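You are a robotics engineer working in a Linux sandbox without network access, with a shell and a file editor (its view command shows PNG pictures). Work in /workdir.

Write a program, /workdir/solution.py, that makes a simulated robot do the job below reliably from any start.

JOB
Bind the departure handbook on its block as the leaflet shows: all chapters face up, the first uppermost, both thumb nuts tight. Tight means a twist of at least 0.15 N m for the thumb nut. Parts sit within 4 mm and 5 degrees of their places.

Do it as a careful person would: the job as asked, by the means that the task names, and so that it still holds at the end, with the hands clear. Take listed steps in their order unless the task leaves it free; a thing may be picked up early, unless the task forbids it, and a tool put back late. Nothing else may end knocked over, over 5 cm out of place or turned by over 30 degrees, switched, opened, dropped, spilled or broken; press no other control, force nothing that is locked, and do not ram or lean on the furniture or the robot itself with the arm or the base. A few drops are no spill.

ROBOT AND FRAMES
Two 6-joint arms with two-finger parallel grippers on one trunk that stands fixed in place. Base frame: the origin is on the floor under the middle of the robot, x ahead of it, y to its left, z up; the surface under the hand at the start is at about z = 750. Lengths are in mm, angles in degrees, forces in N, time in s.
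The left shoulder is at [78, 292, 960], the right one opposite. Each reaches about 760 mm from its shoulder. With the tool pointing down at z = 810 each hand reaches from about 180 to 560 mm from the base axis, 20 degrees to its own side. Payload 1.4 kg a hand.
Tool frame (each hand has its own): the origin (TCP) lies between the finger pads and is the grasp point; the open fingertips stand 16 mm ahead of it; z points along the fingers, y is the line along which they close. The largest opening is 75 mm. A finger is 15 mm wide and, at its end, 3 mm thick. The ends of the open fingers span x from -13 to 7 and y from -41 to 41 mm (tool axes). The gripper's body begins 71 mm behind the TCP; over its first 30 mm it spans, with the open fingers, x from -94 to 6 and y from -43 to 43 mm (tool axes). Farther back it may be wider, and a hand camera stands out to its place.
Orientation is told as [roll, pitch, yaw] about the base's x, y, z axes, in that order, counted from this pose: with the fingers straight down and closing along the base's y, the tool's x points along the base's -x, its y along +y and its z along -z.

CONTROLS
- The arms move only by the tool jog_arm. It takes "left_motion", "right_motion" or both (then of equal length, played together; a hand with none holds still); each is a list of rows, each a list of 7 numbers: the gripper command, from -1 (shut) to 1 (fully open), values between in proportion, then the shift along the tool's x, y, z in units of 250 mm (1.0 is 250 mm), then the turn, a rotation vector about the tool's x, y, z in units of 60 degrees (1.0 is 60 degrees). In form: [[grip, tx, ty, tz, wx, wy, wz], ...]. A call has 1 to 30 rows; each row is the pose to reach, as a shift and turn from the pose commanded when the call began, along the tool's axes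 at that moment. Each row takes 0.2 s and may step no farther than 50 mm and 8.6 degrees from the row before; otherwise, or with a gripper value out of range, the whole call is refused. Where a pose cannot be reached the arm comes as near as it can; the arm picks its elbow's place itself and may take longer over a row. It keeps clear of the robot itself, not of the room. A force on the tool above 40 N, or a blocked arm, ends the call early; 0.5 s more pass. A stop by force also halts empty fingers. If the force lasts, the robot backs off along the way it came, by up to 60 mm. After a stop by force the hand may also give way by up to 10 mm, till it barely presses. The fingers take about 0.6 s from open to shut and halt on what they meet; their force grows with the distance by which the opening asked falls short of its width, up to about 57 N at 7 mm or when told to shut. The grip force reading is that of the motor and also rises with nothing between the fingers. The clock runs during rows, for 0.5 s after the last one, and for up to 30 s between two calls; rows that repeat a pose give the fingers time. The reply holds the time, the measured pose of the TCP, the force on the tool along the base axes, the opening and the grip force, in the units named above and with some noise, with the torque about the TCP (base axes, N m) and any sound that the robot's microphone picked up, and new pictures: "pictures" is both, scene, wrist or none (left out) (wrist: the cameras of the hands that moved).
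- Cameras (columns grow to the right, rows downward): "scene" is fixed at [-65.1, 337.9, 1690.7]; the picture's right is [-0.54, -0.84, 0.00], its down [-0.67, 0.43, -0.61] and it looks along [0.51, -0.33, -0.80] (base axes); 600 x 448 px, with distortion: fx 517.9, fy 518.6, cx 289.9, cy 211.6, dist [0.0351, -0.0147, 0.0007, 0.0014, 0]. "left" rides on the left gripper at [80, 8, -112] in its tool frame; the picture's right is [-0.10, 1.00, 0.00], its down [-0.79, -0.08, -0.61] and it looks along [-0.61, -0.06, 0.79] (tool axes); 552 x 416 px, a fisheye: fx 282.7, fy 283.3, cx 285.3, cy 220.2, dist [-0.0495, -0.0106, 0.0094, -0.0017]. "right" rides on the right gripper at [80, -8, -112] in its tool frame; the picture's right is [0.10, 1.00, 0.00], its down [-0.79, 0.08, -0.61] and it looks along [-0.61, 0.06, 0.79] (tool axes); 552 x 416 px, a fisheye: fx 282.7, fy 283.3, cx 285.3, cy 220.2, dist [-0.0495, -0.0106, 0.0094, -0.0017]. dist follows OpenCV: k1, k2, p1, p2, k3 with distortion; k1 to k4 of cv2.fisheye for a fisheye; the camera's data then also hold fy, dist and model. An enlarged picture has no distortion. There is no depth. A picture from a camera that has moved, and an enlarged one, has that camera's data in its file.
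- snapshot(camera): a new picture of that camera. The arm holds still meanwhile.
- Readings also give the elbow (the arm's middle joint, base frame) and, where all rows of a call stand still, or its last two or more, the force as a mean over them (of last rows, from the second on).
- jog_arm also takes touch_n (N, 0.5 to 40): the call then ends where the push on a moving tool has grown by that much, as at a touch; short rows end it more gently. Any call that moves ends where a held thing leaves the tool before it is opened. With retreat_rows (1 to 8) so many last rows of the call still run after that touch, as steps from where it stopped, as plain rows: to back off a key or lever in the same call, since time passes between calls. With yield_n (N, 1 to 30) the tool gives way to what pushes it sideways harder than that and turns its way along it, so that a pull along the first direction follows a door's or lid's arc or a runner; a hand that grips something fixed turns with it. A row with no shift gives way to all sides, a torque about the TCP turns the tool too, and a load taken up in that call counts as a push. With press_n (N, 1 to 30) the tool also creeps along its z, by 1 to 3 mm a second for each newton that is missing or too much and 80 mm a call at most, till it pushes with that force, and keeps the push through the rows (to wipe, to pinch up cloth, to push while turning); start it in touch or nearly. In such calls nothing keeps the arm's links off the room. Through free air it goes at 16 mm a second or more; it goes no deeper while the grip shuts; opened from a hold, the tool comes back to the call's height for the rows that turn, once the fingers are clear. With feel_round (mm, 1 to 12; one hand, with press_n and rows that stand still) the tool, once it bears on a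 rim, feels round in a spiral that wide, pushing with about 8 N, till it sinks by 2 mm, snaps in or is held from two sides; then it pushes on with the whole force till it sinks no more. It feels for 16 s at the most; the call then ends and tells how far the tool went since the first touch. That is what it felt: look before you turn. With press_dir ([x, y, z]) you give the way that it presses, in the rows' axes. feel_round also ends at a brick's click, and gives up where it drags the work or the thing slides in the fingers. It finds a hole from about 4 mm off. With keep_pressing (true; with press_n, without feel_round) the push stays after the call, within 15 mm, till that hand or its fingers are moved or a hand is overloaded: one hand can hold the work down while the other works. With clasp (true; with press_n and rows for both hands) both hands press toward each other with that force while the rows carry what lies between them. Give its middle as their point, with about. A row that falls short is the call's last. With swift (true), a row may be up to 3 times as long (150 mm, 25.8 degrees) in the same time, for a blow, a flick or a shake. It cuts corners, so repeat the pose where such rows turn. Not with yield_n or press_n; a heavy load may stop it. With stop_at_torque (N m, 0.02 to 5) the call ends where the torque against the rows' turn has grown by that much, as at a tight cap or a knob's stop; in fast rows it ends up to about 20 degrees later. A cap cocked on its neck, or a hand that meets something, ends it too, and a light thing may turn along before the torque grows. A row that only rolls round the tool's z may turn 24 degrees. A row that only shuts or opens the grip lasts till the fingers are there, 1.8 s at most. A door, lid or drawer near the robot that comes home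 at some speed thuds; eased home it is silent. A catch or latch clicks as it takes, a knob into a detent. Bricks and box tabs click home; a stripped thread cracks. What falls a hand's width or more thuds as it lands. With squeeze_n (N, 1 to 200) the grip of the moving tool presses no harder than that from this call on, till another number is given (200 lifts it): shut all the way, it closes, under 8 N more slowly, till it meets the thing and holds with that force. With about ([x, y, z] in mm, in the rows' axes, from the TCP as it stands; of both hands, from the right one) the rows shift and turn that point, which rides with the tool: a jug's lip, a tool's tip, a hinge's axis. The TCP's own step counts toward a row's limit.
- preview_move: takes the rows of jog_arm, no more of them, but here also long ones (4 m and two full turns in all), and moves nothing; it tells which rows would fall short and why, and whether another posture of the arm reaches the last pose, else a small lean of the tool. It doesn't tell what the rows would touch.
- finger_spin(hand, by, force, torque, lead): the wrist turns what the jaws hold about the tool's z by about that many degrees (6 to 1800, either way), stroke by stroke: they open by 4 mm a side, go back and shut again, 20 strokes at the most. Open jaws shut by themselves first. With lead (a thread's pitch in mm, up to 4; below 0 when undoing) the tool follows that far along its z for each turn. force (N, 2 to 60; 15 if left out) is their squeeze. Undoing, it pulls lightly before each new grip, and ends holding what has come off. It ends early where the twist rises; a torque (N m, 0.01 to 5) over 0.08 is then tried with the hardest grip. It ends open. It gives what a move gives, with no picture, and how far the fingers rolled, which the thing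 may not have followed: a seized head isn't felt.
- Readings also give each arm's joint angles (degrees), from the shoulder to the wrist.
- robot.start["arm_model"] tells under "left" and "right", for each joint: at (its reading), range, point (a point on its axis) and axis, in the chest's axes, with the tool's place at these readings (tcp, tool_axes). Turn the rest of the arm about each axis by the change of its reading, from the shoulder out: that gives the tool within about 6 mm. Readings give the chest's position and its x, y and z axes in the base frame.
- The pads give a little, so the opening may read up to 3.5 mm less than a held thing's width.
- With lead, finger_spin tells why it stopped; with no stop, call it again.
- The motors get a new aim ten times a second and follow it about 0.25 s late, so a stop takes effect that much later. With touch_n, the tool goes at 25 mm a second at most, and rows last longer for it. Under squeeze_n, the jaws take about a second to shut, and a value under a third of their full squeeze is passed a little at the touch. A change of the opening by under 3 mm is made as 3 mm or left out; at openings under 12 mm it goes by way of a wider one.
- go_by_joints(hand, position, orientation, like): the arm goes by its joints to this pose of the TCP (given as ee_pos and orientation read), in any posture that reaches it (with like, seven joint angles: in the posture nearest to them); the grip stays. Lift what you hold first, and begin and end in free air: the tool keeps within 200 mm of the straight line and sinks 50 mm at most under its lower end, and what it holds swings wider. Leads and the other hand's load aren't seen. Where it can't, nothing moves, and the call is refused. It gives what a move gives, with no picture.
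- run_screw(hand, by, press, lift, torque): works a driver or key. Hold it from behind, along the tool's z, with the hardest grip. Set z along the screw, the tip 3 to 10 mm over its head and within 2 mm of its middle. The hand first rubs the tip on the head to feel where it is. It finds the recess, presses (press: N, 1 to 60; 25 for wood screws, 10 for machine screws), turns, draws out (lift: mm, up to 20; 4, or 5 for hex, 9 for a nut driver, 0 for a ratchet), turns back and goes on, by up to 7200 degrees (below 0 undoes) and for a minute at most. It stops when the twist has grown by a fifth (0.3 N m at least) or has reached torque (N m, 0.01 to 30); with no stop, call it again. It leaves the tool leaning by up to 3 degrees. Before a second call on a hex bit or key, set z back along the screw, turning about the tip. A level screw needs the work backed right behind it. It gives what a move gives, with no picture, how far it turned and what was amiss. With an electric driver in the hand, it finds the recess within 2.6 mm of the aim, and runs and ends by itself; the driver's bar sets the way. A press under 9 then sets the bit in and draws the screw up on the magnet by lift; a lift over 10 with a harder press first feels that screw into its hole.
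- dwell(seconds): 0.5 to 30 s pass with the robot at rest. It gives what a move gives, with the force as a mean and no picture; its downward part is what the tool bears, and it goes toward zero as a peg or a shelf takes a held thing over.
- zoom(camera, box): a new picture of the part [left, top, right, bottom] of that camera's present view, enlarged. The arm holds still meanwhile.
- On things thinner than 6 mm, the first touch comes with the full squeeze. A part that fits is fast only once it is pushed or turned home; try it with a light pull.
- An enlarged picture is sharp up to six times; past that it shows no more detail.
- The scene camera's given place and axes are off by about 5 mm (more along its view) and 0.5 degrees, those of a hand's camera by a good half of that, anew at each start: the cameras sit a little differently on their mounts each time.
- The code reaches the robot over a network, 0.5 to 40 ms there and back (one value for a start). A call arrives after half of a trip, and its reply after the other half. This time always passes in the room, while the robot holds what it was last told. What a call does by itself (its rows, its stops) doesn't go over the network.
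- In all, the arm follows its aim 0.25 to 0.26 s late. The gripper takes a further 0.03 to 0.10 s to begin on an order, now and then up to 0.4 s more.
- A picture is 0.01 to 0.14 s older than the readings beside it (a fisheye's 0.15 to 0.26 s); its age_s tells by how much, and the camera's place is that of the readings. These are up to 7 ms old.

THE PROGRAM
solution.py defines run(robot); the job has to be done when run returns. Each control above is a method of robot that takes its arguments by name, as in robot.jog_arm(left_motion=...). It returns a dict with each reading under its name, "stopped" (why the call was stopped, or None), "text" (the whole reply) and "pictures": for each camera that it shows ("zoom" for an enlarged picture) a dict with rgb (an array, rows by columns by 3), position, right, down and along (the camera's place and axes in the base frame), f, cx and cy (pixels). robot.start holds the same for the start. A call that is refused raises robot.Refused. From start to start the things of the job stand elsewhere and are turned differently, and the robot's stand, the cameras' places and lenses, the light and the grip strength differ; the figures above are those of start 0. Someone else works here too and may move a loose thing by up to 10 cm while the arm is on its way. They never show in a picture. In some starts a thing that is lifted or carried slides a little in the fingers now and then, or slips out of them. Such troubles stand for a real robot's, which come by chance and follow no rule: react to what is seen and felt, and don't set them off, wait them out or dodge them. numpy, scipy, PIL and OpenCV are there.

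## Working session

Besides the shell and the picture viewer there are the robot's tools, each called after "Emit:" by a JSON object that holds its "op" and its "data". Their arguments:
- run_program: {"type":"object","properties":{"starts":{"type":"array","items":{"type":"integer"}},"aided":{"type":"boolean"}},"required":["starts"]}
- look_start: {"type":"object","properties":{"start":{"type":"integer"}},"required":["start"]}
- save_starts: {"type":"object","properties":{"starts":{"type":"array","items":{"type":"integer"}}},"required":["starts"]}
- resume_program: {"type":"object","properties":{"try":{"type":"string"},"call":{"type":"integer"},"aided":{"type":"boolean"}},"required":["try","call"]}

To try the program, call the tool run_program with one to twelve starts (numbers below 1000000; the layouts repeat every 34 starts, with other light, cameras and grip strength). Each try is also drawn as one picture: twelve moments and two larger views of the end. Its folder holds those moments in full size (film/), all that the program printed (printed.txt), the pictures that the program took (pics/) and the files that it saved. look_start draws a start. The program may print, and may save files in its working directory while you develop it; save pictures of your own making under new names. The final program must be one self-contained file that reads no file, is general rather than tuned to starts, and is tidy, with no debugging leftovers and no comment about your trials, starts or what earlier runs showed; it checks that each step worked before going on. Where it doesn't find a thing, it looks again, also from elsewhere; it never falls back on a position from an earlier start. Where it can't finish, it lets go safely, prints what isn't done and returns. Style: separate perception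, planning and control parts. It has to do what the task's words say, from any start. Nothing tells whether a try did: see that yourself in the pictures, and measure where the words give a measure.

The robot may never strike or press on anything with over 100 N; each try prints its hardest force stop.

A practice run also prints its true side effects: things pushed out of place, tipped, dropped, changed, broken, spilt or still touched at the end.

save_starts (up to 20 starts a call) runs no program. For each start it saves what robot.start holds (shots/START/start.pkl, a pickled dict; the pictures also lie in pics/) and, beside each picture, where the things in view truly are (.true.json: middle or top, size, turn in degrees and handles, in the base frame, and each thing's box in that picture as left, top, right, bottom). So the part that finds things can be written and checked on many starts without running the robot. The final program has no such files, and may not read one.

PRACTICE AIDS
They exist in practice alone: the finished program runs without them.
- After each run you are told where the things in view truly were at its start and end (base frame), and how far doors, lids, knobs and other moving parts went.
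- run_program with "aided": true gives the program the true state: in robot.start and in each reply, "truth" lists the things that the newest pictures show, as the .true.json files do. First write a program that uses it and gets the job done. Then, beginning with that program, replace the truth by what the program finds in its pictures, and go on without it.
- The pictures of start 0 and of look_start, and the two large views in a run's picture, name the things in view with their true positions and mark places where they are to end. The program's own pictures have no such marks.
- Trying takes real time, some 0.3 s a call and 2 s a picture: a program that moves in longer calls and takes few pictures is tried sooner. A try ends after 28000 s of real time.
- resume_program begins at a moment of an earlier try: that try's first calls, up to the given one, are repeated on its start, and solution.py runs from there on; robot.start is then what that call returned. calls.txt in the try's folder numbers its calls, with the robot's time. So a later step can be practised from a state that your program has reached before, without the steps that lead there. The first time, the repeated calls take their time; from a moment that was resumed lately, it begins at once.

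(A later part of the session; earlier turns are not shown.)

```bash
cd /workdir && ls && cat build.sh && wc -l src/*.py
```

```text
__pycache__
build.sh
dev
out
pics
runs
shots
solution.py
src
src_ctx3
src_ctx4
start0
#!/bin/bash
# build.sh final | build.sh [extra dev files]
cd /workdir
if [ "$1" = final ]; then cat src/*.py | grep -v '#DBG$' > solution.py
else cat src/*.py dev/dbg.py "$@" > solution.py; fi
python3 -m py_compile solution.py && wc -l solution.py
  144 src/00_geometry.py
  265 src/10_vision.py
  275 src/12_things.py
  107 src/14_fasteners.py
   98 src/20_planning.py
  135 src/22_planning.py
  258 src/30_control.py
  226 src/34_stack.py
  354 src/38_clamp.py
   54 src/40_job.py
 1916 total
```

```bash
cd /workdir && cat src/00_geometry.py src/10_vision.py
```

```text
"""Binds the departure handbook: chapters, front cover, clamping strip and two thumb nuts.

Lengths are in mm and angles in degrees. The arms' readings are several degrees off, so each
hand measures its work with a camera and moves by the difference that it sees.
"""
import collections
import copy
import itertools
from functools import partial

import cv2
import numpy as np
from scipy.spatial import ConvexHull
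from scipy.spatial.transform import Rotation

# ======================================================================================
# Geometry
# ======================================================================================

X, Y, Z = np.eye(3)


def unit(v):
    v = np.asarray(v, float)
    return v / (np.linalg.norm(v, axis=-1, keepdims=True) + 1e-12)


def turn(*vector):
    """The rotation matrix of a rotation vector."""
    return cv2.Rodrigues(np.radians(np.array(vector, float)))[0]


def turn_of(matrix):
    """The rotation vector of a rotation matrix."""
    return np.degrees(Rotation.from_matrix(matrix).as_rotvec())


def angle_between(a, b):
    return float(np.degrees(np.arccos(np.clip(unit(a) @ unit(b), -1, 1))))


def turn_onto(a, b):
    """The shortest rotation that takes direction a to direction b."""
    return turn(*(unit(np.cross(a, b)) * angle_between(a, b)))


class Pose:
    """A frame: its origin p and its axes, the columns of R."""

    def __init__(self, p=(0, 0, 0), R=None):
        self.p = np.array(p, float)
        self.R = np.eye(3) if R is None else np.array(R, float)

    def __matmul__(self, other):
        if isinstance(other, Pose):
            return Pose(self.p + self.R @ other.p, self.R @ other.R)
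        return np.asarray(other, float) @ self.R.T + self.p

    @property
    def inv(self):
        return Pose(-self.R.T @ self.p, self.R.T)

    @property
    def yaw(self):
        return float(np.degrees(np.arctan2(self.R[1, 0], self.R[0, 0])))

    def shifted(self, shift):
        return Pose(self.p + shift, self.R)

    def way_to(self, other):
        """The shift and the rotation vector that lead to another pose."""
        return other.p - self.p, turn_of(other.R @ self.R.T)

    def toward(self, other, share):
        shift, rotation = self.way_to(other)
        return Pose(self.p + share * shift, turn(*(share * rotation)) @ self.R)

    def sits_at(self, place):
        """Whether it is within 4 mm and 5 degrees of a place."""
        return bool((np.linalg.norm(self.way_to(place), axis=1) < (4, 5)).all())


def tilt_of(pose):
    """How far a frame's z axis is from the vertical, up or down."""
    return 90 - abs(angle_between(pose.R[:, 2], Z) - 90)


TOOL_DOWN = np.diag([-1.0, 1.0, -1.0])


def tool_pose(reply, hand):
    angles = Rotation.from_euler("xyz", reply[hand + "_orientation"], degrees=True)
    return Pose(reply[hand + "_ee_pos"], angles.as_matrix() @ TOOL_DOWN)


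class Chain:
    """Forward and inverse kinematics of one arm."""

    JOINTS = [0, 1, 3, 4, 5, 6]
    WEIGHT = np.array([1, 1, 1, 3, 3, 3.0])

    def __init__(self, start, hand):
        model = start["arm_model"][hand]
        chest = Pose(start["chest position"], np.array(start["chest axes"]).T)
        self.home = np.array(model["at"])[self.JOINTS]
        self.low, self.high = np.array(model["range"])[self.JOINTS].T
        self.points = chest @ np.array(model["point"])[self.JOINTS]
        self.axes = unit(np.array(model["axis"])[self.JOINTS] @ chest.R.T)
        axes = Rotation.from_matrix(chest.R @ np.array(model["tool_axes"]).T).as_matrix()
        self.tool = Pose(chest @ model["tcp"], axes)

    def links(self, q):
        """The tool's pose, and a point on each joint's axis with that axis."""
        frame, points, axes = Pose(), [], []
        for point, axis, angle in zip(self.points, self.axes, q - self.home):
            points.append(frame @ point)
            axes.append(frame.R @ axis)
            R = turn(*(axis * angle))
            frame = frame @ Pose(point - R @ point, R)
        return frame @ self.tool, np.array(points), np.array(axes)

    def pose(self, q):
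        return self.links(q)[0]

    def solve(self, pose, near):
        """The joint angles for a tool pose, and by how much they miss it."""
        q = np.array(near, float)
        for _ in range(40):
            tool, points, axes = self.links(q)
            error = np.concatenate(tool.way_to(pose)) * self.WEIGHT
            if np.abs(error).max() < 2e-3:
                break
            J = np.hstack([np.radians(np.cross(axes, tool.p - points)), axes]).T
            J = J * self.WEIGHT[:, None]
            step = np.linalg.solve(J.T @ J + 0.02 * np.eye(6), J.T @ error)
            step *= min(1.0, 15 / (np.abs(step).max() + 1e-9))
            q = np.clip(q + step, self.low, self.high)
        return q, float(np.linalg.norm(error))

    def room(self, q):
        """How far the joints are from their ends; a stretched elbow counts as an end."""
        return float(min((q - self.low).min(), (self.high - q).min(), (q[2] - 14) / 3))


# ======================================================================================
# Perception: pictures, colours, and models fitted to edges
# ======================================================================================

# Hue, its tolerance, and the least and most saturation, in log-opponent colour.
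HUES = {
    "red": (31, 13, 0.45, 9), "pink": (19, 18, 0.13, 0.62), "orange": (62, 13, 0.5, 9),
    "yellow": (84, 11, 0.45, 9), "green": (158, 24, 0.2, 9), "teal": (208, 18, 0.2, 9),
    "navy": (255, 17, 0.2, 9), "purple": (294, 22, 0.22, 9), "wood": (72, 18, 0.2, 0.68),
    "brass": (68, 36, 0.42, 9), "grey": (0, 999, -1, 0.15),
}


def tone(rgb):
    """The hue, saturation and brightness of white-balanced pixels."""
    r, g, b = np.moveaxis(np.log(rgb + 6.0), -1, 0)
    u, v = (r - g) / 2 ** 0.5, (r + g - 2 * b) / 6 ** 0.5
    return np.degrees(np.arctan2(v, u)), np.hypot(u, v), (r + g + b) / 3


def likeness(rgb, colour):
    """How well pixels match a named colour, from 0 to 1."""
    hue, saturation, brightness = tone(rgb)
    if colour == "black":
        return np.clip((4.45 - brightness) / 0.3, 0, 1) * np.clip(3 - saturation / 0.13, 0, 1)
    middle, tolerance, least, most = HUES[colour]
    off = (hue - middle + 180) % 360 - 180
    return (np.clip(2 - 1.5 * np.abs(off) / tolerance, 0, 1)
            * np.clip(0.5 + (saturation - least) / 0.14, 0, 1)
            * np.clip(0.5 + (most - saturation) / 0.14, 0, 1))


class Solid:
    """A convex body that may hide things from a camera."""

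    def __init__(self, corners):
        self.faces = np.unique(ConvexHull(corners).equations.round(5), axis=0)

    def hides(self, eye, points):
        start = self.faces[:, :3] @ eye + self.faces[:, 3]
        rate = (points - eye) @ self.faces[:, :3].T + 1e-9
        cross = -start / rate
        enter = np.where(rate < 0, cross, 0).max(1)
        leave = np.where(rate > 0, cross, 1).min(1)
        return np.maximum(enter, 0) < np.minimum(leave, 1) - 1e-4


def box_corners(low, high):
    return np.array(list(itertools.product(*zip(low, high))), float)


def hand_parts(width):
    """The corners of the gripper's fingers and body, a little enlarged (tool axes)."""
    finger = np.array([[8, -1, 19], [-14, -1, 19], [8, 5, 19], [-14, 5, 19], [8, -1, -75],
                       [8, 31, -55], [8, 31, -75], [-94, -1, -60], [-94, 25, -60]])
    fingers = [(finger + Y * width / 2) * [1, side, 1] for side in (-1, 1)]
    return fingers + [box_corners([-94, -56, -140], [8, 56, -62])]


class View:
    """A picture with its camera's pose and lens, and what stands in its way."""

    def __init__(self, picture, correction=Pose(), balance=(1, 1, 1), solids=()):
        rgb = np.asarray(picture["rgb"], np.float32) * np.float32(balance)
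        self.rgb = cv2.GaussianBlur(rgb, (0, 0), 0.7)
        axes = Rotation.from_matrix(np.c_[picture["right"], picture["down"], picture["along"]])
        self.pose = correction @ Pose(picture["position"], axes.as_matrix())
        self.focal = np.array([picture["f"], picture.get("fy", picture["f"])])
        self.model, self.dist = picture.get("model"), picture.get("dist")
        self.centre = np.array([picture["cx"], picture["cy"]]) - (0.5 if self.model else 0.0)
        self.solids = list(solids)

    def behind(self, boxes):
        """The same view, with boxes (frame, low, high) in its way as well."""
        view = copy.copy(self)
        view.solids = self.solids + [Solid(frame @ box_corners(*box)) for frame, *box in boxes]
        return view

    def project(self, points):
        local = self.pose.inv @ np.reshape(points, (-1, 3))
        if self.model == "fisheye":
            radius = np.hypot(local[:, 0], local[:, 1]) + 1e-9
            angle = np.arctan2(radius, local[:, 2])
            bent = angle * np.polyval(np.r_[self.dist[::-1], 1], np.minimum(angle, 1.5) ** 2)
            flat = local[:, :2] * (bent / radius)[:, None]
        else:
            flat = local[:, :2] / np.maximum(local[:, 2:], 1e-3)
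            if self.model:
                square = np.minimum((flat ** 2).sum(1, keepdims=True), 1)
                flat = flat * (1 + self.dist[0] * square + self.dist[1] * square ** 2)
        return flat * self.focal + self.centre

    def sees(self, points):
        points = np.reshape(points, (-1, 3))
        pixels = self.project(points)
        seen = ((pixels > 3) & (pixels < np.array(self.rgb.shape[1::-1]) - 4)).all(1)
        if self.model == "fisheye":
            seen &= np.linalg.norm((pixels - self.centre) / self.focal, axis=1) < 0.98
        for solid in self.solids:
            seen[seen] = ~solid.hides(self.pose.p, points[seen])
        return seen

    def at(self, pixels):
        """The colours at an array of pixel positions."""
        grid = np.clip(pixels, -9, 9999).astype(np.float32).reshape(len(pixels), -1, 2)
        rgb = cv2.remap(self.rgb, grid, None, cv2.INTER_LINEAR, borderMode=cv2.BORDER_REPLICATE)
        return rgb.reshape(*pixels.shape[:-1], 3)

    def share(self, points, colour):
        """How much of the visible ones of these points has the colour."""
        points = points[self.sees(points)]
        return float(likeness(self.at(self.project(points)), colour).mean()) if len(points) else 0.0


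def grid_points(low, high, z, step):
    xs, ys = (np.arange(a, b + 1e-6, step) for a, b in zip(low, high))
    return np.stack(np.meshgrid(xs, ys, [z], indexing="ij"), -1)[:, :, 0]


def patch(low, high, step=4.0, z=0.0):
    return grid_points(low, high, z, step).reshape(-1, 3)


def search_plane(view, pattern, frame, extent, yaws, step=3.0, count=1):
    """Finds where a pattern of (points, colour, weight) lies best in a frame's xy plane.

    Returns (pose, score) for the best places; a perfect and wholly visible match scores 1.
    """
    reach = int(max(np.linalg.norm(points, axis=1).max() for points, _, _ in pattern) / step) + 2
    half = (np.ceil(np.divide(extent, step)) + reach) * step
    grid = frame @ grid_points(-half, half, 0, step)
    seen = view.sees(grid).reshape(grid.shape[:2])
    rgb = view.at(view.project(grid).reshape(*seen.shape, 2))
    maps = {colour: cv2.GaussianBlur(np.float32((2 * likeness(rgb, colour) - 1) * seen), (0, 0), 0.6)
            for _, colour, _ in pattern}
    scores = np.zeros((len(yaws), *seen.shape), np.float32)
    for score, yaw in zip(scores, yaws):
        kernels = {colour: np.zeros((2 * reach + 1,) * 2, np.float32) for colour in maps}
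        for points, colour, weight in pattern:
            cells = np.round(points @ turn(0, 0, yaw).T / step).astype(int)[:, :2] + reach
            np.add.at(kernels[colour], tuple(cells.T), weight / len(points))
        for colour, kernel in kernels.items():
            score += cv2.filter2D(maps[colour], -1, kernel, borderType=cv2.BORDER_CONSTANT)
    scores = scores[:, reach:-reach, reach:-reach] / sum(abs(weight) for _, _, weight in pattern)
    grid, places = grid[reach:-reach, reach:-reach], []
    for _ in range(count):
        k, i, j = np.unravel_index(scores.argmax(), scores.shape)
        places.append((Pose(grid[i, j], frame.R @ turn(0, 0, yaws[k])), float(scores[k, i, j])))
        scores[:, np.linalg.norm(grid - grid[i, j], axis=2) < 22] = -1
    return places


def best_of(findings):
    """The best one of several (pose, score)."""
    return max(findings, key=lambda finding: finding[1])


class Edges:
    """Points on a model's edges, each with its edge's direction and the coloured side."""

    def __init__(self):
        self.rows = np.zeros((0, 3, 3))
        self.colours = np.zeros(0, "U12")
        self.solids = []

    def add(self, points, along, inward, colour):
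        self.rows = np.vstack([self.rows, np.stack(np.broadcast_arrays(points, along, inward), 1)])
        self.colours = np.r_[self.colours, [colour] * len(points)]

    def include(self, other, pose):
        points, along, inward = other.rows.transpose(1, 0, 2)
        self.rows = np.vstack([self.rows, np.stack([pose @ points, along @ pose.R.T, inward @ pose.R.T], 1)])
        self.colours = np.r_[self.colours, other.colours]

    def keep(self, chosen):
        self.rows, self.colours = self.rows[chosen], self.colours[chosen]

    def line(self, a, b, inward, colour, step=5.0):
        a, b = np.array(a, float), np.array(b, float)
        count = max(2, int(np.linalg.norm(b - a) / step))
        shares = (np.arange(count)[:, None] + 0.75) / (count + 0.5)
        self.add(a + shares * (b - a), unit(b - a), unit(inward), colour)

    def arc(self, centre, radius, angles, side, colour):
        """A level arc; side is 1 where the colour lies outside it and -1 where inside."""
        angles = np.radians(angles)
        outward = np.c_[np.cos(angles), np.sin(angles), 0 * angles]
        self.add(centre + radius * outward, np.cross(Z, outward), side * outward, colour)

    def outline(self, low, high, eye, colour, step=5.0):
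        """The silhouette of a box as seen from the eye."""
        bounds = np.array([low, high], float)
        facing = np.array([eye < bounds[0], eye > bounds[1]])
        for k, (i, j) in enumerate([(1, 2), (2, 0), (0, 1)]):
            for m, n in itertools.product((0, 1), repeat=2):
                if facing[m, i] != facing[n, j]:
                    ends, inward = bounds.copy(), np.zeros(3)
                    ends[:, i], ends[:, j] = bounds[m, i], bounds[n, j]
                    inward[i], inward[j] = 1 - 2 * m, 1 - 2 * n
                    self.line(*ends, inward, colour, step)


def match_edges(view, edges, pose, reach):
    """Looks across each visible edge, up to reach pixels, for the end of its colour.

    Returns the model's points, the pixels found, the outward normals and the matches' strengths.
    """
    seen = view.sees(pose @ edges.rows[:, 0])
    for solid in edges.solids:
        seen[seen] = ~solid.hides(pose.inv @ view.pose.p, edges.rows[seen, 0])
    if not seen.any():
        return np.zeros((0, 3)), np.zeros((0, 2)), np.zeros((0, 2)), np.zeros(0)
    (points, along, inward), colours = edges.rows[seen].transpose(1, 0, 2), edges.colours[seen]
    pixels = view.project(pose @ points)
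    normals = unit(view.project(pose @ (points + 0.1 * along)) - pixels)[:, ::-1] * [1, -1]
    inside = view.project(pose @ (points + 0.1 * inward)) - pixels
    normals *= np.where((normals * inside).sum(1, keepdims=True) > 0, -1, 1)
    offsets = np.arange(-reach - 3, reach + 3.1, 0.5)
    rgb = view.at(pixels[:, None] + offsets[None, :, None] * normals[:, None])
    like = np.zeros(rgb.shape[:2])
    for colour in set(colours) - {"any"}:
        like[colours == colour] = likeness(rgb[colours == colour], colour)
    shifted = [np.s_[:, 6 + k:len(offsets) - 6 + k] for k in range(-6, 7)]
    ending = (np.mean([like[s] for s in shifted[1:5]], 0)
              * (1 - 0.8 * np.mean([like[s] for s in shifted[9:]], 0)))
    change = np.linalg.norm(rgb[shifted[8]] - rgb[shifted[4]], axis=2)
    ending[colours == "any"] = (change / (change + 12))[colours == "any"]
    peak = (change >= np.roll(change, 1, 1)) & (change >= np.roll(change, -1, 1))
    peak[:, [0, -1]] = False
    strength = peak * ending * change / (change + 8)
    best = np.clip((strength * (1 - 0.3 * (offsets[6:-6] / reach) ** 2)).argmax(1), 1, None)
    rows = np.arange(len(best))
    a, b, c = (change[rows, best + k] for k in (-1, 0, 1))
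    found = offsets[6 + best] + 0.25 * np.clip((c - a) / (2 * b - a - c + 1e-6), -1, 1)
    return points, pixels + found[:, None] * normals, normals, strength[rows, best]


def fit_edges(view, model, guess, reaches, spread=(15, 15, 15, 5, 5, 5)):
    """Moves a model from a guessed pose onto its edges in the picture.

    model(eye) gives the edges in the model's frame, and spread how far the guess may be off along
    and about the model's axes. Returns the pose and the share of the edges that bear it out.
    """
    spread, state = np.array(spread, float), np.zeros(6)

    def posed(x):
        return guess @ Pose(x[:3] * spread[:3], turn(*(x[3:] * spread[3:])))

    for reach in reaches:
        pose = posed(state)
        points, found, normals, strength = match_edges(view, model(pose.inv @ view.pose.p), pose, reach)
        if (strength > 0.15).sum() < 8:
            return guess, 0.0

        def misses(x):
            return ((view.project(posed(x) @ points) - found) * normals).sum(1)

        for scale in np.array([1, 0.7, 0.5, 0.35, 0.25]) * max(reach, 3) * 0.8:
            miss = misses(state)
            J = np.array([(misses(state + 0.01 * e) - miss) / 0.01 for e in np.eye(6)]).T
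            weight = (strength > 0.15) * strength / scale ** 2 / (1 + (miss / scale) ** 2) ** 2
            state -= np.linalg.solve(J.T * weight @ J + np.eye(6), J.T @ (weight * miss) + state)
    return posed(state), float(((np.abs(misses(state)) < 1.5) & (strength > 0.15)).mean())
```

```bash
cd /workdir && cat src/14_fasteners.py src/22_planning.py
```

```text
def front_model(eye):
    """The front cover's outline and the band printed across it."""
    edges, face = Edges(), FRONT.thickness / 2
    edges.outline(*sheet_boxes(FRONT)[0], eye, "navy", 4.0)
    for x, side, colour in ((-57.6, 1, "yellow"), (-45.6, -1, "yellow"), (-34.9, -1, "red")):
        edges.line((x, -72, face), (x, 50, face), side * X, colour)
    edges.line((-57, 51.5, face), (-46, 51.5, face), -Y, "yellow", 2.0)
    edges.line((-45, 51.5, face), (-35, 51.5, face), -Y, "red", 2.0)
    return edges


def find_front(view, guess):
    """The front cover, which lies level near a guessed pose."""
    spread = (8, 8, 6, 1.2, 1.2, 2)
    found = fit_edges(view, front_model, guess, (16, 9, 5, 3), spread)
    if found[1] > 0.75:
        return found
    guess, _ = search_plane(view, face_pattern(FRONT), guess, (120, 120), range(-30, 31, 4))[0]
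    return best_of([found, fit_edges(view, front_model, guess, (24, 16, 9, 5, 3), spread)])


# The board's frame lies in the middle of its top, the strip's in its middle; x runs along them.
BOARD_HALF, BOARD_LEVEL = np.array([100.0, 55.0]), 758.0
STRIP_HALF = np.array([95.0, 9.0, 2.0])
STRIP_ON_RAILS = np.array([0.0, -25.0, 14.0])
STRIP_SEAT = Pose([0, 62, STACK + STRIP_HALF[2]])
NUT_RADIUS, NUT_HEIGHT = 12.0, 14.0
NUT_SEAT = STACK + 2 * STRIP_HALF[2] + NUT_HEIGHT / 2


def board_model(eye):
    edges = Edges()
    edges.outline((*-BOARD_HALF, TABLE - BOARD_LEVEL), (*BOARD_HALF, 0), eye, "wood")
    return edges


def find_board(view, near, extent=(220, 220)):
    around = patch(-BOARD_HALF - 15, BOARD_HALF + 15, 3)
    inside = (np.abs(around[:, :2]) < BOARD_HALF).all(1)
    pattern = [(around[inside], "wood", 1.0), (around[~inside], "wood", -0.8)]
    guess, _ = search_plane(view, pattern, Pose([*near[:2], BOARD_LEVEL]), extent, range(-85, 91, 5), 4)[0]
    return fit_edges(view, board_model, guess, (16, 10, 6, 3), (10, 10, 6, 0.7, 0.7, 4))


def strip_model(eye):
    edges = Edges()
    for side in (-1, 1):
        edges.line(STRIP_HALF * (-1, side, 1), STRIP_HALF * (1, side, 1), -side * Y, "grey", 4.0)
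    for hole in HOLES * X:
        near = np.degrees(np.arctan2(*(eye - hole)[1::-1]))
        edges.arc(hole + STRIP_HALF * Z, HOLE_RADIUS, near + np.arange(-60, 61, 15), 1, "grey")
    return edges


def find_strip(view, guess, extent=(24, 24), yaws=range(-6, 7, 2)):
    """The strip near a guessed pose, by its grey face with the two holes."""
    around = patch(-STRIP_HALF[:2] - 6, STRIP_HALF[:2] + 6, 1.0)
    inside = (np.abs(around) <= STRIP_HALF).all(1)
    hole = np.hypot(np.abs(around[:, 0]) - HOLES[1, 0], around[:, 1]) < HOLE_RADIUS
    pattern = [(around[inside & ~hole], "grey", 1.0), (around[~inside], "grey", -0.8),
               (around[hole], "grey", -0.3)]
    face = Pose(STRIP_HALF * Z)
    moved = search_plane(view, pattern, guess @ face, extent, yaws, 1.5)[0][0] @ face.inv
    return best_of(fit_edges(view, strip_model, start, (16, 10, 6, 3), (4, 4, 3, 0.5, 1.5, 2))
                   for start in (moved, guess))


def find_strip_on_rails(view, board):
    """The strip on the rails along either side of the board."""
    return best_of(find_strip(view, board @ Pose(STRIP_ON_RAILS * (1, side, 1)), (24, 24), range(-15, 16, 3))
                   for side in (1, -1))


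def nut_model(eye):
    """A nut's silhouette and the near rim of its top. It mirrors the room, so any colour counts."""
    edges, top = Edges(), np.sign(eye[2]) * NUT_HEIGHT / 2 * Z
    near = np.degrees(np.arctan2(eye[1], eye[0]))
    flank = np.degrees(np.arccos(min(1, NUT_RADIUS / np.hypot(eye[0], eye[1] + 1e-6))))
    angles = np.arange(-176.25, 180, 7.5)
    edges.arc(top, NUT_RADIUS, near + angles, -1, "any")
    edges.arc(-top, NUT_RADIUS, near + angles[np.abs(angles) < flank - 10], -1, "any")
    if np.hypot(eye[0], eye[1]) > 0.7 * abs(eye[2]):
        for side in (-1, 1):
            outward = turn(0, 0, near + side * flank) @ X
            edges.line(NUT_RADIUS * outward - top, NUT_RADIUS * outward + top, -outward, "any", 2.0)
    return edges


def spot_nuts(view, frame, extent):
    """Round brass spots in a frame's plane."""
    around = patch((-22, -22), (22, 22), 2)
    radius = np.linalg.norm(around, axis=1)
    pattern = [(around[radius < NUT_RADIUS], "brass", 1.0),
               (around[(radius > NUT_RADIUS + 3) & (radius < 22)], "brass", -1.0)]
    spots = search_plane(view, pattern, frame, extent, [0], 2, 4)
    dbg("spots", [(spot.p.round(), round(score, 2)) for spot, score in spots]) #DBG
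    return [spot for spot, score in spots if score > 0.35]


def find_nut(view, guess, spread):
    """A nut seen close up, which stands level or leans any way."""
    tilts = [np.eye(3)] + [turn(0, 0, a) @ turn(35, 0, 0) for a in range(0, 360, 60)]
    fits = [fit_edges(view, nut_model, Pose(guess.p, tilt), (36, 24, 14, 8, 5), (spread,) * 3 + (15, 15, 1))
            for tilt in tilts]
    return best_of(fits)


TRAVEL_LEVEL = 912.0
NUT_IN_HAND = np.array([-1.0, 0.0, 11.0])
NUT_OPENING, NUT_WIDTHS = 40.0, (21.0, 27.0)


def pointing_down(position, yaw):
    return Pose(position, turn(0, 0, yaw) @ TOOL_DOWN)


def heading(tool):
    return Pose(R=tool.R @ TOOL_DOWN).yaw


def wrist_range(arm, position):
    """The least and the greatest heading of a tool that points down."""
    out = position - arm.chain.points[0]
    bearing = np.degrees(np.arctan2(out[1], out[0]))
    return bearing - 115, bearing + 115


def leaning(arm, pose, most=32.0):
    """The joint angles for a pose, with the tool leaning outward as little as its reach demands."""
    axis = np.cross(unit((pose.p - arm.chain.points[0]) * (1, 1, 0)), Z)
    near = np.r_[0, 30, 90, 50, 90, np.clip(heading(pose), -100, 100)]
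    found, low, high, lean = None, 0.0, most, 0.0
    while high - low > 0.3:
        leant = Pose(pose @ NUT_IN_HAND, turn(*(axis * lean)) @ pose.R) @ Pose(-NUT_IN_HAND)
        q, miss = arm.solve(leant, near)
        if miss < 1 and arm.chain.room(q) > 3:
            found, high = q, lean
        else:
            low = lean
        lean = (low + high) / 2
    if found is None:
        raise Trouble(f"the {arm.hand} arm does not reach {pose.p.round()}")
    return found


def plan_travel(arm, goal):
    """Up, across and down to a pose of the tool, as joint angles; a near one is reached directly."""
    def column(pose):
        rise = max(0.0, TRAVEL_LEVEL - pose.p[2])
        return [leaning(arm, pose.shifted(z * Z)) for z in np.linspace(0, rise, int(rise / 40) + 2)]

    shift, rotation = arm.pose.way_to(goal)
    if np.hypot(*shift[:2]) < 12 and abs(shift[2]) < 40 and np.linalg.norm(rotation) < 40:
        return [leaning(arm, goal)]
    return column(arm.pose)[1:] + column(goal)[::-1]


def plan_strip_grasp(arm, strip):
    """The tool's pose across the strip's middle, leaning along it as far as the reach demands."""
    for lean in range(8, 33, 4):
        grasp = Pose([0, 0, 10], turn(0, -lean, 0) @ TOOL_DOWN)
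        q, miss = arm.solve((strip @ grasp).shifted((10, 0, 40)))
        if miss < 1 and arm.chain.room(q) > 3:
            return grasp
    raise Trouble("the clamping strip lies out of reach")


def book_boxes(book):
    """The block with the full stack, and the posts with their nuts, as (frame, low, high)."""
    return [(book, (-114, -85, TABLE - BOOK_LEVEL), (114, 82, 0)),
            (book, (-HALF_LENGTH, -85, 0), (HALF_LENGTH, HALF_WIDTH, 35)),
            (book, (-52, 50, 35), (52, 74, 50))]


def board_boxes(board):
    rails = [(board, (x - 4, -45, 0), (x + 4, -5, 12)) for x in (-64, 64)]
    return rails + [(board, (*-BOARD_HALF, -50), (*BOARD_HALF, 0))]


def hand_clearance(tool, opening, boxes, enough=10.0):
    """The sum of the gaps between the hand and each box, where wider than enough counts no more."""
    parts = hand_parts(opening) + [box_corners((62, -12, -140), (105, 28, -100))]
    points = tool @ np.vstack([np.linspace(a, b, 8) for corners in parts
                               for a, b in itertools.combinations(corners, 2)])
    total = 0.0
    for frame, low, high in boxes:
        local = frame.inv @ points
        total += min(enough, np.maximum(low - local, local - high).max(1).min())
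    return total


def around_nut(arm, nut, yaw):
    """The tool's pose that grips a nut; a leaning one is gripped higher, over what it leans on."""
    R = arm.pose_at(leaning(arm, pointing_down(nut.p + 20 * Z, yaw))).R
    rise = 3.5 * (tilt_of(nut) > 10) + 0.1 * tilt_of(Pose(R=R))
    return Pose(nut.p + rise * Z, R) @ Pose(-NUT_IN_HAND)


def plan_nut_heading(arm, nut, boxes):
    """The heading to grip a nut at: upright, clear of the boxes, and closing across its axis."""
    options = []
    for yaw in np.linspace(*wrist_range(arm, nut.p), 41)[1:-1]:
        try:
            tool = around_nut(arm, nut, yaw)
        except Trouble:
            continue
        askew = abs(angle_between(tool.R[:, 1], nut.R[:, 2]) - 90)
        score = hand_clearance(tool, NUT_OPENING, boxes) - 1.5 * max(askew - 3, 0)
        options.append((yaw, score - 0.4 * tilt_of(tool) - 0.01 * abs(yaw - 50)))
    if not options:
        raise Trouble("a thumb nut lies out of reach")
    return best_of(options)[0]


def plan_set_down(arm, spot, held):
    """The tool's pose that brings a held nut's lowest point just over a spot."""
    R = around_nut(arm, Pose(spot), np.clip(heading(arm.pose), *np.add(wrist_range(arm, spot), (8, -8)))).R
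    tilt = np.radians(tilt_of(Pose(R=R) @ held))
    depth = NUT_RADIUS * np.sin(tilt) + NUT_HEIGHT / 2 * np.cos(tilt)
    return Pose(spot + (depth + 1.5) * Z, R) @ Pose(-held.p * (1, 0, 1))


def plan_stroke(arm, position, most):
    """Joint angles that turn the tool clockwise on the spot, as far as it need not lean by more."""
    least, greatest = wrist_range(arm, position)
    stroke = []
    for yaw in np.linspace(greatest, least, 21):
        try:
            stroke.append(leaning(arm, pointing_down(position, yaw) @ Pose(-NUT_IN_HAND * X), most))
        except Trouble:
            break
    if len(stroke) < 3:
        raise Trouble("a post stands too far off to turn a nut on it")
    return stroke[:-1:2] + stroke[-1:]


def plan_back_stroke(arm, stroke):
    """The way back from a stroke, lifted so that the fingertips pass over the nut and the strip."""
    back = [arm.q, arm.q] + [q for q in stroke[:0:-1] if q[5] > arm.q[5] + 5] + stroke[:1]
    return [leaning(arm, arm.pose_at(q).shifted(18 * Z)) for q in back]
```

```bash
cd /workdir && cat src/30_control.py src/40_job.py
```

```text
# ======================================================================================
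# Control
# ======================================================================================

SHOULDER, WRIST = 1, 3    # the joints that lower a thing onto the posts


class Trouble(Exception):
    """A step did not work."""


class Resisted(Trouble):
    """A turn has met the torque at which it was to stop."""


class Arm:
    """One arm, driven joint by joint, with its aims set ahead for friction and sag."""

    STIFFNESS = np.array([80, 80, 80, 10, 10, 10.0])        # N m / rad
    FRICTION = np.array([0.35, 1.45, 1.0, 1.3, 0.85, 0.7])   # lag of a sliding joint
    SHORTEST = np.array([0.25, 0.4, 0.4, 0.4, 0.3, 0.3])     # jump of a joint that breaks free
    SCATTER = np.array([0.08, 0.12, 0.14, 0.16, 0.12, 0.2])  # of the place where it stops
    ROUGH = np.array([0.2, 0.3, 0.35, 0.5, 0.45, 0.6])
    FINE = np.array([0.1, 0.17, 0.2, 0.25, 0.2, 0.35])
    LONGEST_ROW = np.array([48.0, 8.3])
    WIDEST = 75.0
    NO_LOAD = (0.0, np.zeros(3))

    def __init__(self, robot, hand):
        self.robot, self.hand = robot, hand
        self.chain = Chain(robot.start, hand)
        self.opening = self.WIDEST
        self.load = self.NO_LOAD
        self.slant = np.eye(3)
        self.extra = np.zeros(6)
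        self.lag = np.c_[np.zeros(6), self.FRICTION]
        self.lag_spread = np.tile(np.diag([0.3, 0.2]) ** 2, (6, 1, 1))
        self._read(robot.start)
        self.anchor()

    def _read(self, reply):
        self.reply = reply
        self.reading = tool_pose(reply, self.hand)
        self.width = reply[self.hand + "_grip_width"]
        self.force = np.array(reply[self.hand + "_wrist_force"])
        self.moment = np.array(reply[self.hand + "_moment"])
        coarse = np.array(reply[self.hand + "_joint angles"])[Chain.JOINTS]
        self.q = self.chain.solve(self.reading, coarse)[0]

    @property
    def pose(self):
        return Pose(self.reading.p, self.slant @ self.reading.R)

    @property
    def holding(self):
        return self.opening == 0 and self.width > 1.5

    def pose_at(self, q):
        reading = self.chain.pose(q)
        return Pose(reading.p, self.slant @ reading.R)

    def solids(self):
        return [Solid(self.pose @ corners) for corners in hand_parts(self.width)]

    def level(self, seen):
        """Corrects the tool's tilt by a thing known to lie level. Returns that thing's pose."""
        tilt = turn_onto(seen.R[:, 2], Z)
        self.slant = tilt @ self.slant
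        return Pose(self.reading.p, tilt) @ seen.shifted(-self.reading.p)

    def anchor(self):
        """Makes the commanded pose known, by commanding the present one absolutely."""
        self.aim = np.clip(self.q + self._rest_lead(self.q), self.chain.low + 1.5,
                           self.chain.high - 1.5)
        self.aim_pose = self.chain.pose(self.aim)
        angles = Rotation.from_matrix(self.aim_pose.R @ TOOL_DOWN).as_euler("xyz", degrees=True)
        try:
            self._read(self.robot.go_by_joints(
                hand=self.hand, position=self.aim_pose.p.tolist(), orientation=angles.tolist(),
                like=np.insert(self.aim, 2, 0.0).tolist()))
        except self.robot.Refused as e: #DBG
            print("anchor refused", e) #DBG
            self.aim, self.aim_pose = self.q, self.reading #DBG
        except self.robot.Refused:
            self.aim, self.aim_pose = self.q, self.reading

    def wait(self, seconds=0.5):
        self._read(self.robot.dwell(seconds=seconds))

    def lead_for(self, q, force, at=(0, 0, 0)):
        """How far the aims must lead the joints for a point of the tool to exert a force."""
        tool, points, axes = self.chain.links(q)
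        torque = np.cross(axes, tool @ at - points) @ np.asarray(force, float) / 1000
        return np.degrees(torque / self.STIFFNESS)

    def _rest_lead(self, q):
        weight, centre = self.load
        return self.lag[:, 0] + self.lead_for(q, weight * Z, centre)

    def aim_for(self, q, way=0.0):
        """The aim that brings the joints to q when they move the given way (-1 to 1 each)."""
        return q + self._rest_lead(q) + way * self.lag[:, 1]

    def _learn(self, way, travel=0.0):
        """Updates sag and friction (a Kalman filter) for the joints that have just slid."""
        self.lag_spread += np.diag([0.05, 0.02]) ** 2 * (1 + min(travel, 60) / 2)
        surprise = self.aim - self.aim_for(self.q, way)
        for j in np.flatnonzero(way):
            h = np.array([1.0, way[j]])
            gain = self.lag_spread[j] @ h / (h @ self.lag_spread[j] @ h + 0.12 ** 2)
            self.lag[j] += gain * np.clip(surprise[j], -0.8, 0.8)
            self.lag_spread[j] -= np.outer(gain, h @ self.lag_spread[j])
        self.lag[:, 0] = np.clip(self.lag[:, 0], -2, 2)
        self.lag[:, 1] = np.clip(self.lag[:, 1], 0.4 * self.FRICTION, 1.7 * self.FRICTION)

    def _rows(self, aims, swift):
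        """The aims within the joints' ranges, with more put in where a row would be too long."""
        rows = [self.aim]
        for aim in np.clip(aims, self.chain.low + 0.2, self.chain.high - 0.2):
            way = np.linalg.norm(self.chain.pose(rows[-1]).way_to(self.chain.pose(aim)), axis=1)
            parts = int((way / self.LONGEST_ROW / (3 if swift else 1)).max()) + 1
            rows.extend(np.linspace(rows[-1], aim, parts + 1)[1:])
        return rows[1:]

    def play(self, aims, **options):
        """Runs through joint aims, one a row."""
        aims = self._rows(aims, options.get("swift"))
        for first in range(0, len(aims), 30):
            part = aims[first:first + 30]
            poses = [self.chain.pose(aim) for aim in part]
            grip = 2 * self.opening / self.WIDEST - 1
            steps = [self.aim_pose.inv @ pose for pose in poses]
            rows = [np.r_[grip, s.p / 250, turn_of(s.R) / 60].tolist() for s in steps]
            try:
                self._read(self.robot.jog_arm(**{self.hand + "_motion": rows}, **options))
                why = self.reply["stopped"] or "out of reach" * ("out of reach" in self.reply["text"])
            except self.robot.Refused as refusal:
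                why = str(refusal)
            self.aim, self.aim_pose = part[-1], poses[-1]
            odd_lines(self.reply) #DBG
            PLAYS.append((self.hand, np.array(part), self.q, len(KEPT))) #DBG
            if why:
                self.wait()
                self.load = self.load if self.holding else self.NO_LOAD
                self.anchor()
                kind = Resisted if "torque grew" in why else Trouble
                raise kind(f"the {self.hand} arm was stopped: {why}")

    def follow(self, path, learn=True, **options):
        """Moves along joint angles, one set a row, and comes to rest."""
        steps = np.diff([self.q] + list(path), axis=0)
        ways = np.clip(steps / 0.04, -1, 1)
        aims = [self.aim_for(q, 0.9 * way) for q, way in zip(path, ways)]
        travel, self.extra = np.abs(path[-1] - self.q).max(), np.zeros(6)
        self.play(aims + aims[-1:] * 2, **options)
        if learn:
            sliding = (np.abs(steps[-3:].sum(0)) > 0.5) & (np.abs(ways[-1]) == 1)
            self._learn(ways[-1] * sliding, travel)

    def swing(self, path, **options):
        """Follows long rows, with shorter ones to begin and to end."""
        path = [self.q, *path]
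        self.follow([(2 * path[0] + path[1]) / 3, *path[1:-1], (path[-2] + 3 * path[-1]) / 4, path[-1]],
                    swift=True, **options)

    def solve(self, pose, near=None):
        return self.chain.solve(Pose(pose.p, self.slant.T @ pose.R), self.q if near is None else near)

    def joints_for(self, pose, near=None):
        q, miss = self.solve(pose, near)
        if miss > 2:
            raise Trouble(f"the {self.hand} arm does not reach {pose.p.round()}")
        return q

    def path_through(self, goals, step, swing):
        """Rows through goals: a pose is reached in a straight line, joint angles by the joints."""
        path = [self.q]
        for goal in goals:
            start = path[-1]
            here = self.pose_at(start)
            if isinstance(goal, Pose):
                shift, rotation = here.way_to(goal)
                rows = max(np.linalg.norm(shift) / step, np.linalg.norm(rotation) / swing)
                for share in np.linspace(0, 1, int(rows) + 2)[1:]:
                    path.append(self.joints_for(here.toward(goal, share), path[-1]))
            else:
                poses = [self.chain.pose(q) for q in np.linspace(start, goal, 9)]
                ways = np.array([a.way_to(b) for a, b in zip(poses, poses[1:])])
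                rows = 8 * (np.linalg.norm(ways, axis=2) / [step, swing]).max()
                path.extend(np.linspace(start, goal, int(rows) + 2)[1:])
        return path[1:]

    def move(self, *goals, step=25.0, swing=5.0, **options):
        """Moves through goals, by at most step and swing a row, easing in and out."""
        path = [self.q] + self.path_through(goals, step, swing)
        path.insert(1, path[0] + 0.3 * (path[1] - path[0]))
        path.insert(-1, path[-1] + 0.3 * (path[-2] - path[-1]))
        self.follow(path[1:], **options)

    def nudge(self, change):
        """Slides some joints by a little, and leaves the others stuck where they are.

        A joint cannot slide by less than one jump, so for a shorter way it takes a run-up.
        One that stays stuck gets more push the next time.
        """
        before, way = self.q, np.sign(change)
        short = (way != 0) & (np.abs(change) < self.SHORTEST)
        self.extra *= self.extra * way >= 0
        end = self.aim_for(before + np.clip(change, -3, 3) + np.abs(way) * self.extra, way)
        start = self.aim_for(before - short * way * (self.SHORTEST + 0.15), -way * short)
        run_up = [(self.aim + start) / 2] + [start] * 2 if short.any() else []
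        self.play(run_up + [end + s * (start - end) for s in (0.5, 0.2, 0, 0, 0)])
        slid = (way * (self.q - before) > 0.15) | short
        self._learn(way * slid)
        self.extra = np.where(slid, 0, self.extra + 0.15 * way)

    def settle(self, goal, tolerance=ROUGH, tries=4):
        """Nudges each joint that is off its goal."""
        goal = self.joints_for(goal) if isinstance(goal, Pose) else goal
        for _ in range(tries):
            change = (goal - self.q) * (np.abs(goal - self.q) > tolerance)
            if not change.any():
                break
            self.nudge(change)

    def jacobian(self, point):
        """How a point of the tool shifts, and the tool turns, for one degree of each joint."""
        _, points, axes = self.chain.links(self.q)
        return np.hstack([np.radians(np.cross(axes, self.pose @ point - points)), axes]).T

    def trim(self, goal, point, tolerance, tries=8):
        """Brings a point of the tool to its place at a goal, with as few joints as will do.

        The tolerance is given along and about the base's axes.
        """
        subsets = np.array(list(itertools.product((0, 1), repeat=6)))[1:]
        for _ in range(tries):
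            error = np.r_[goal @ point - self.pose @ point, self.pose.way_to(goal)[1]] / tolerance
            if np.abs(error).max() < 1:
                break
            J = self.jacobian(point) / np.reshape(tolerance, (6, 1))
            changes = np.array([np.linalg.pinv(J * subset) @ error * subset for subset in subsets])
            cost = (((changes @ J.T - error) ** 2).sum(1)
                    + 0.25 * (subsets * (self.SCATTER + 0.1 * np.abs(changes)) ** 2) @ (J ** 2).sum(0))
            cost += 1e3 * np.array([self.chain.room(self.q + change) < 0.5 for change in changes])
            q0 = self.q #DBG
            self.nudge(changes[cost.argmin()])
            dbg("   trim", (error * tolerance).round(1), changes[cost.argmin()], self.q - q0, level=2) #DBG

    def relax(self):
        """Takes the strain off the joints, so that none of them creeps."""
        self.play([self.aim_for(self.q)] * 2)

    def set_opening(self, opening, **options):
        self.opening, self.load = opening, self.NO_LOAD
        self.play([self.aim_for(self.q)] * 4, **options)


# ======================================================================================
# The job
# ======================================================================================

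TRIES = 5
Step = collections.namedtuple("Step", "name worker act check", defaults=[None])


def plan_job(stacker, clamper):
    def hand_over():
        stacker.finish()
        clamper.cover = stacker.book @ place_of(FRONT)

    steps = [Step("find the sorter and the book", stacker, stacker.survey, stacker.sees_posts)]
    steps += [Step(f"put on the {sheet.name}", stacker, partial(stacker.put_on, sheet),
                   partial(stacker.lies_in_place, sheet)) for sheet in SHEETS]
    steps += [Step("take the right hand away", stacker, hand_over),
              Step("put on the clamping strip", clamper, clamper.put_on_strip, clamper.strip_lies_in_place)]
    steps += [Step(f"screw on the {name} thumb nut", clamper, partial(clamper.put_on_nut, post),
                   partial(clamper.nut_sits_tight, post)) for post, name in enumerate(("near", "far"))]
    return steps + [Step("try both thumb nuts again", clamper, clamper.retighten)]


def carry_out(step):
    """Tries a step till its check passes. Returns whether it did."""
    dbg("=====", step.name, step.worker.arm.reply["time_s"], round(time.time() - T0)) #DBG
    for attempt in range(TRIES):
        try:
            if attempt:
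                step.worker.recover()
                if step.check and step.check():
                    return True
            step.act()
            if not step.check or step.check():
                return True
            raise Trouble("the result does not look right")
        except Trouble as trouble:
            print(f"Could not {step.name} at try {attempt + 1}: {trouble}")
            dbg("TROUBLE", trouble) #DBG
    return False


def run(robot):
    left, right = (Camera(robot, Arm(robot, hand)) for hand in ("left", "right"))
    stacker, clamper = Stacker(left, right), Clamper(left)
    steps = plan_job(stacker, clamper)
    steps = HOOK(robot, stacker, clamper, steps) #DBG
    undone = list(itertools.dropwhile(carry_out, steps))
    for worker in (stacker, clamper):
        try:
            worker.finish()
        except Trouble as trouble:
            print(f"Could not park the {worker.arm.hand} hand: {trouble}")
    print("Not done: " + "; ".join(step.name for step in undone) if undone else "The handbook is bound.")
```

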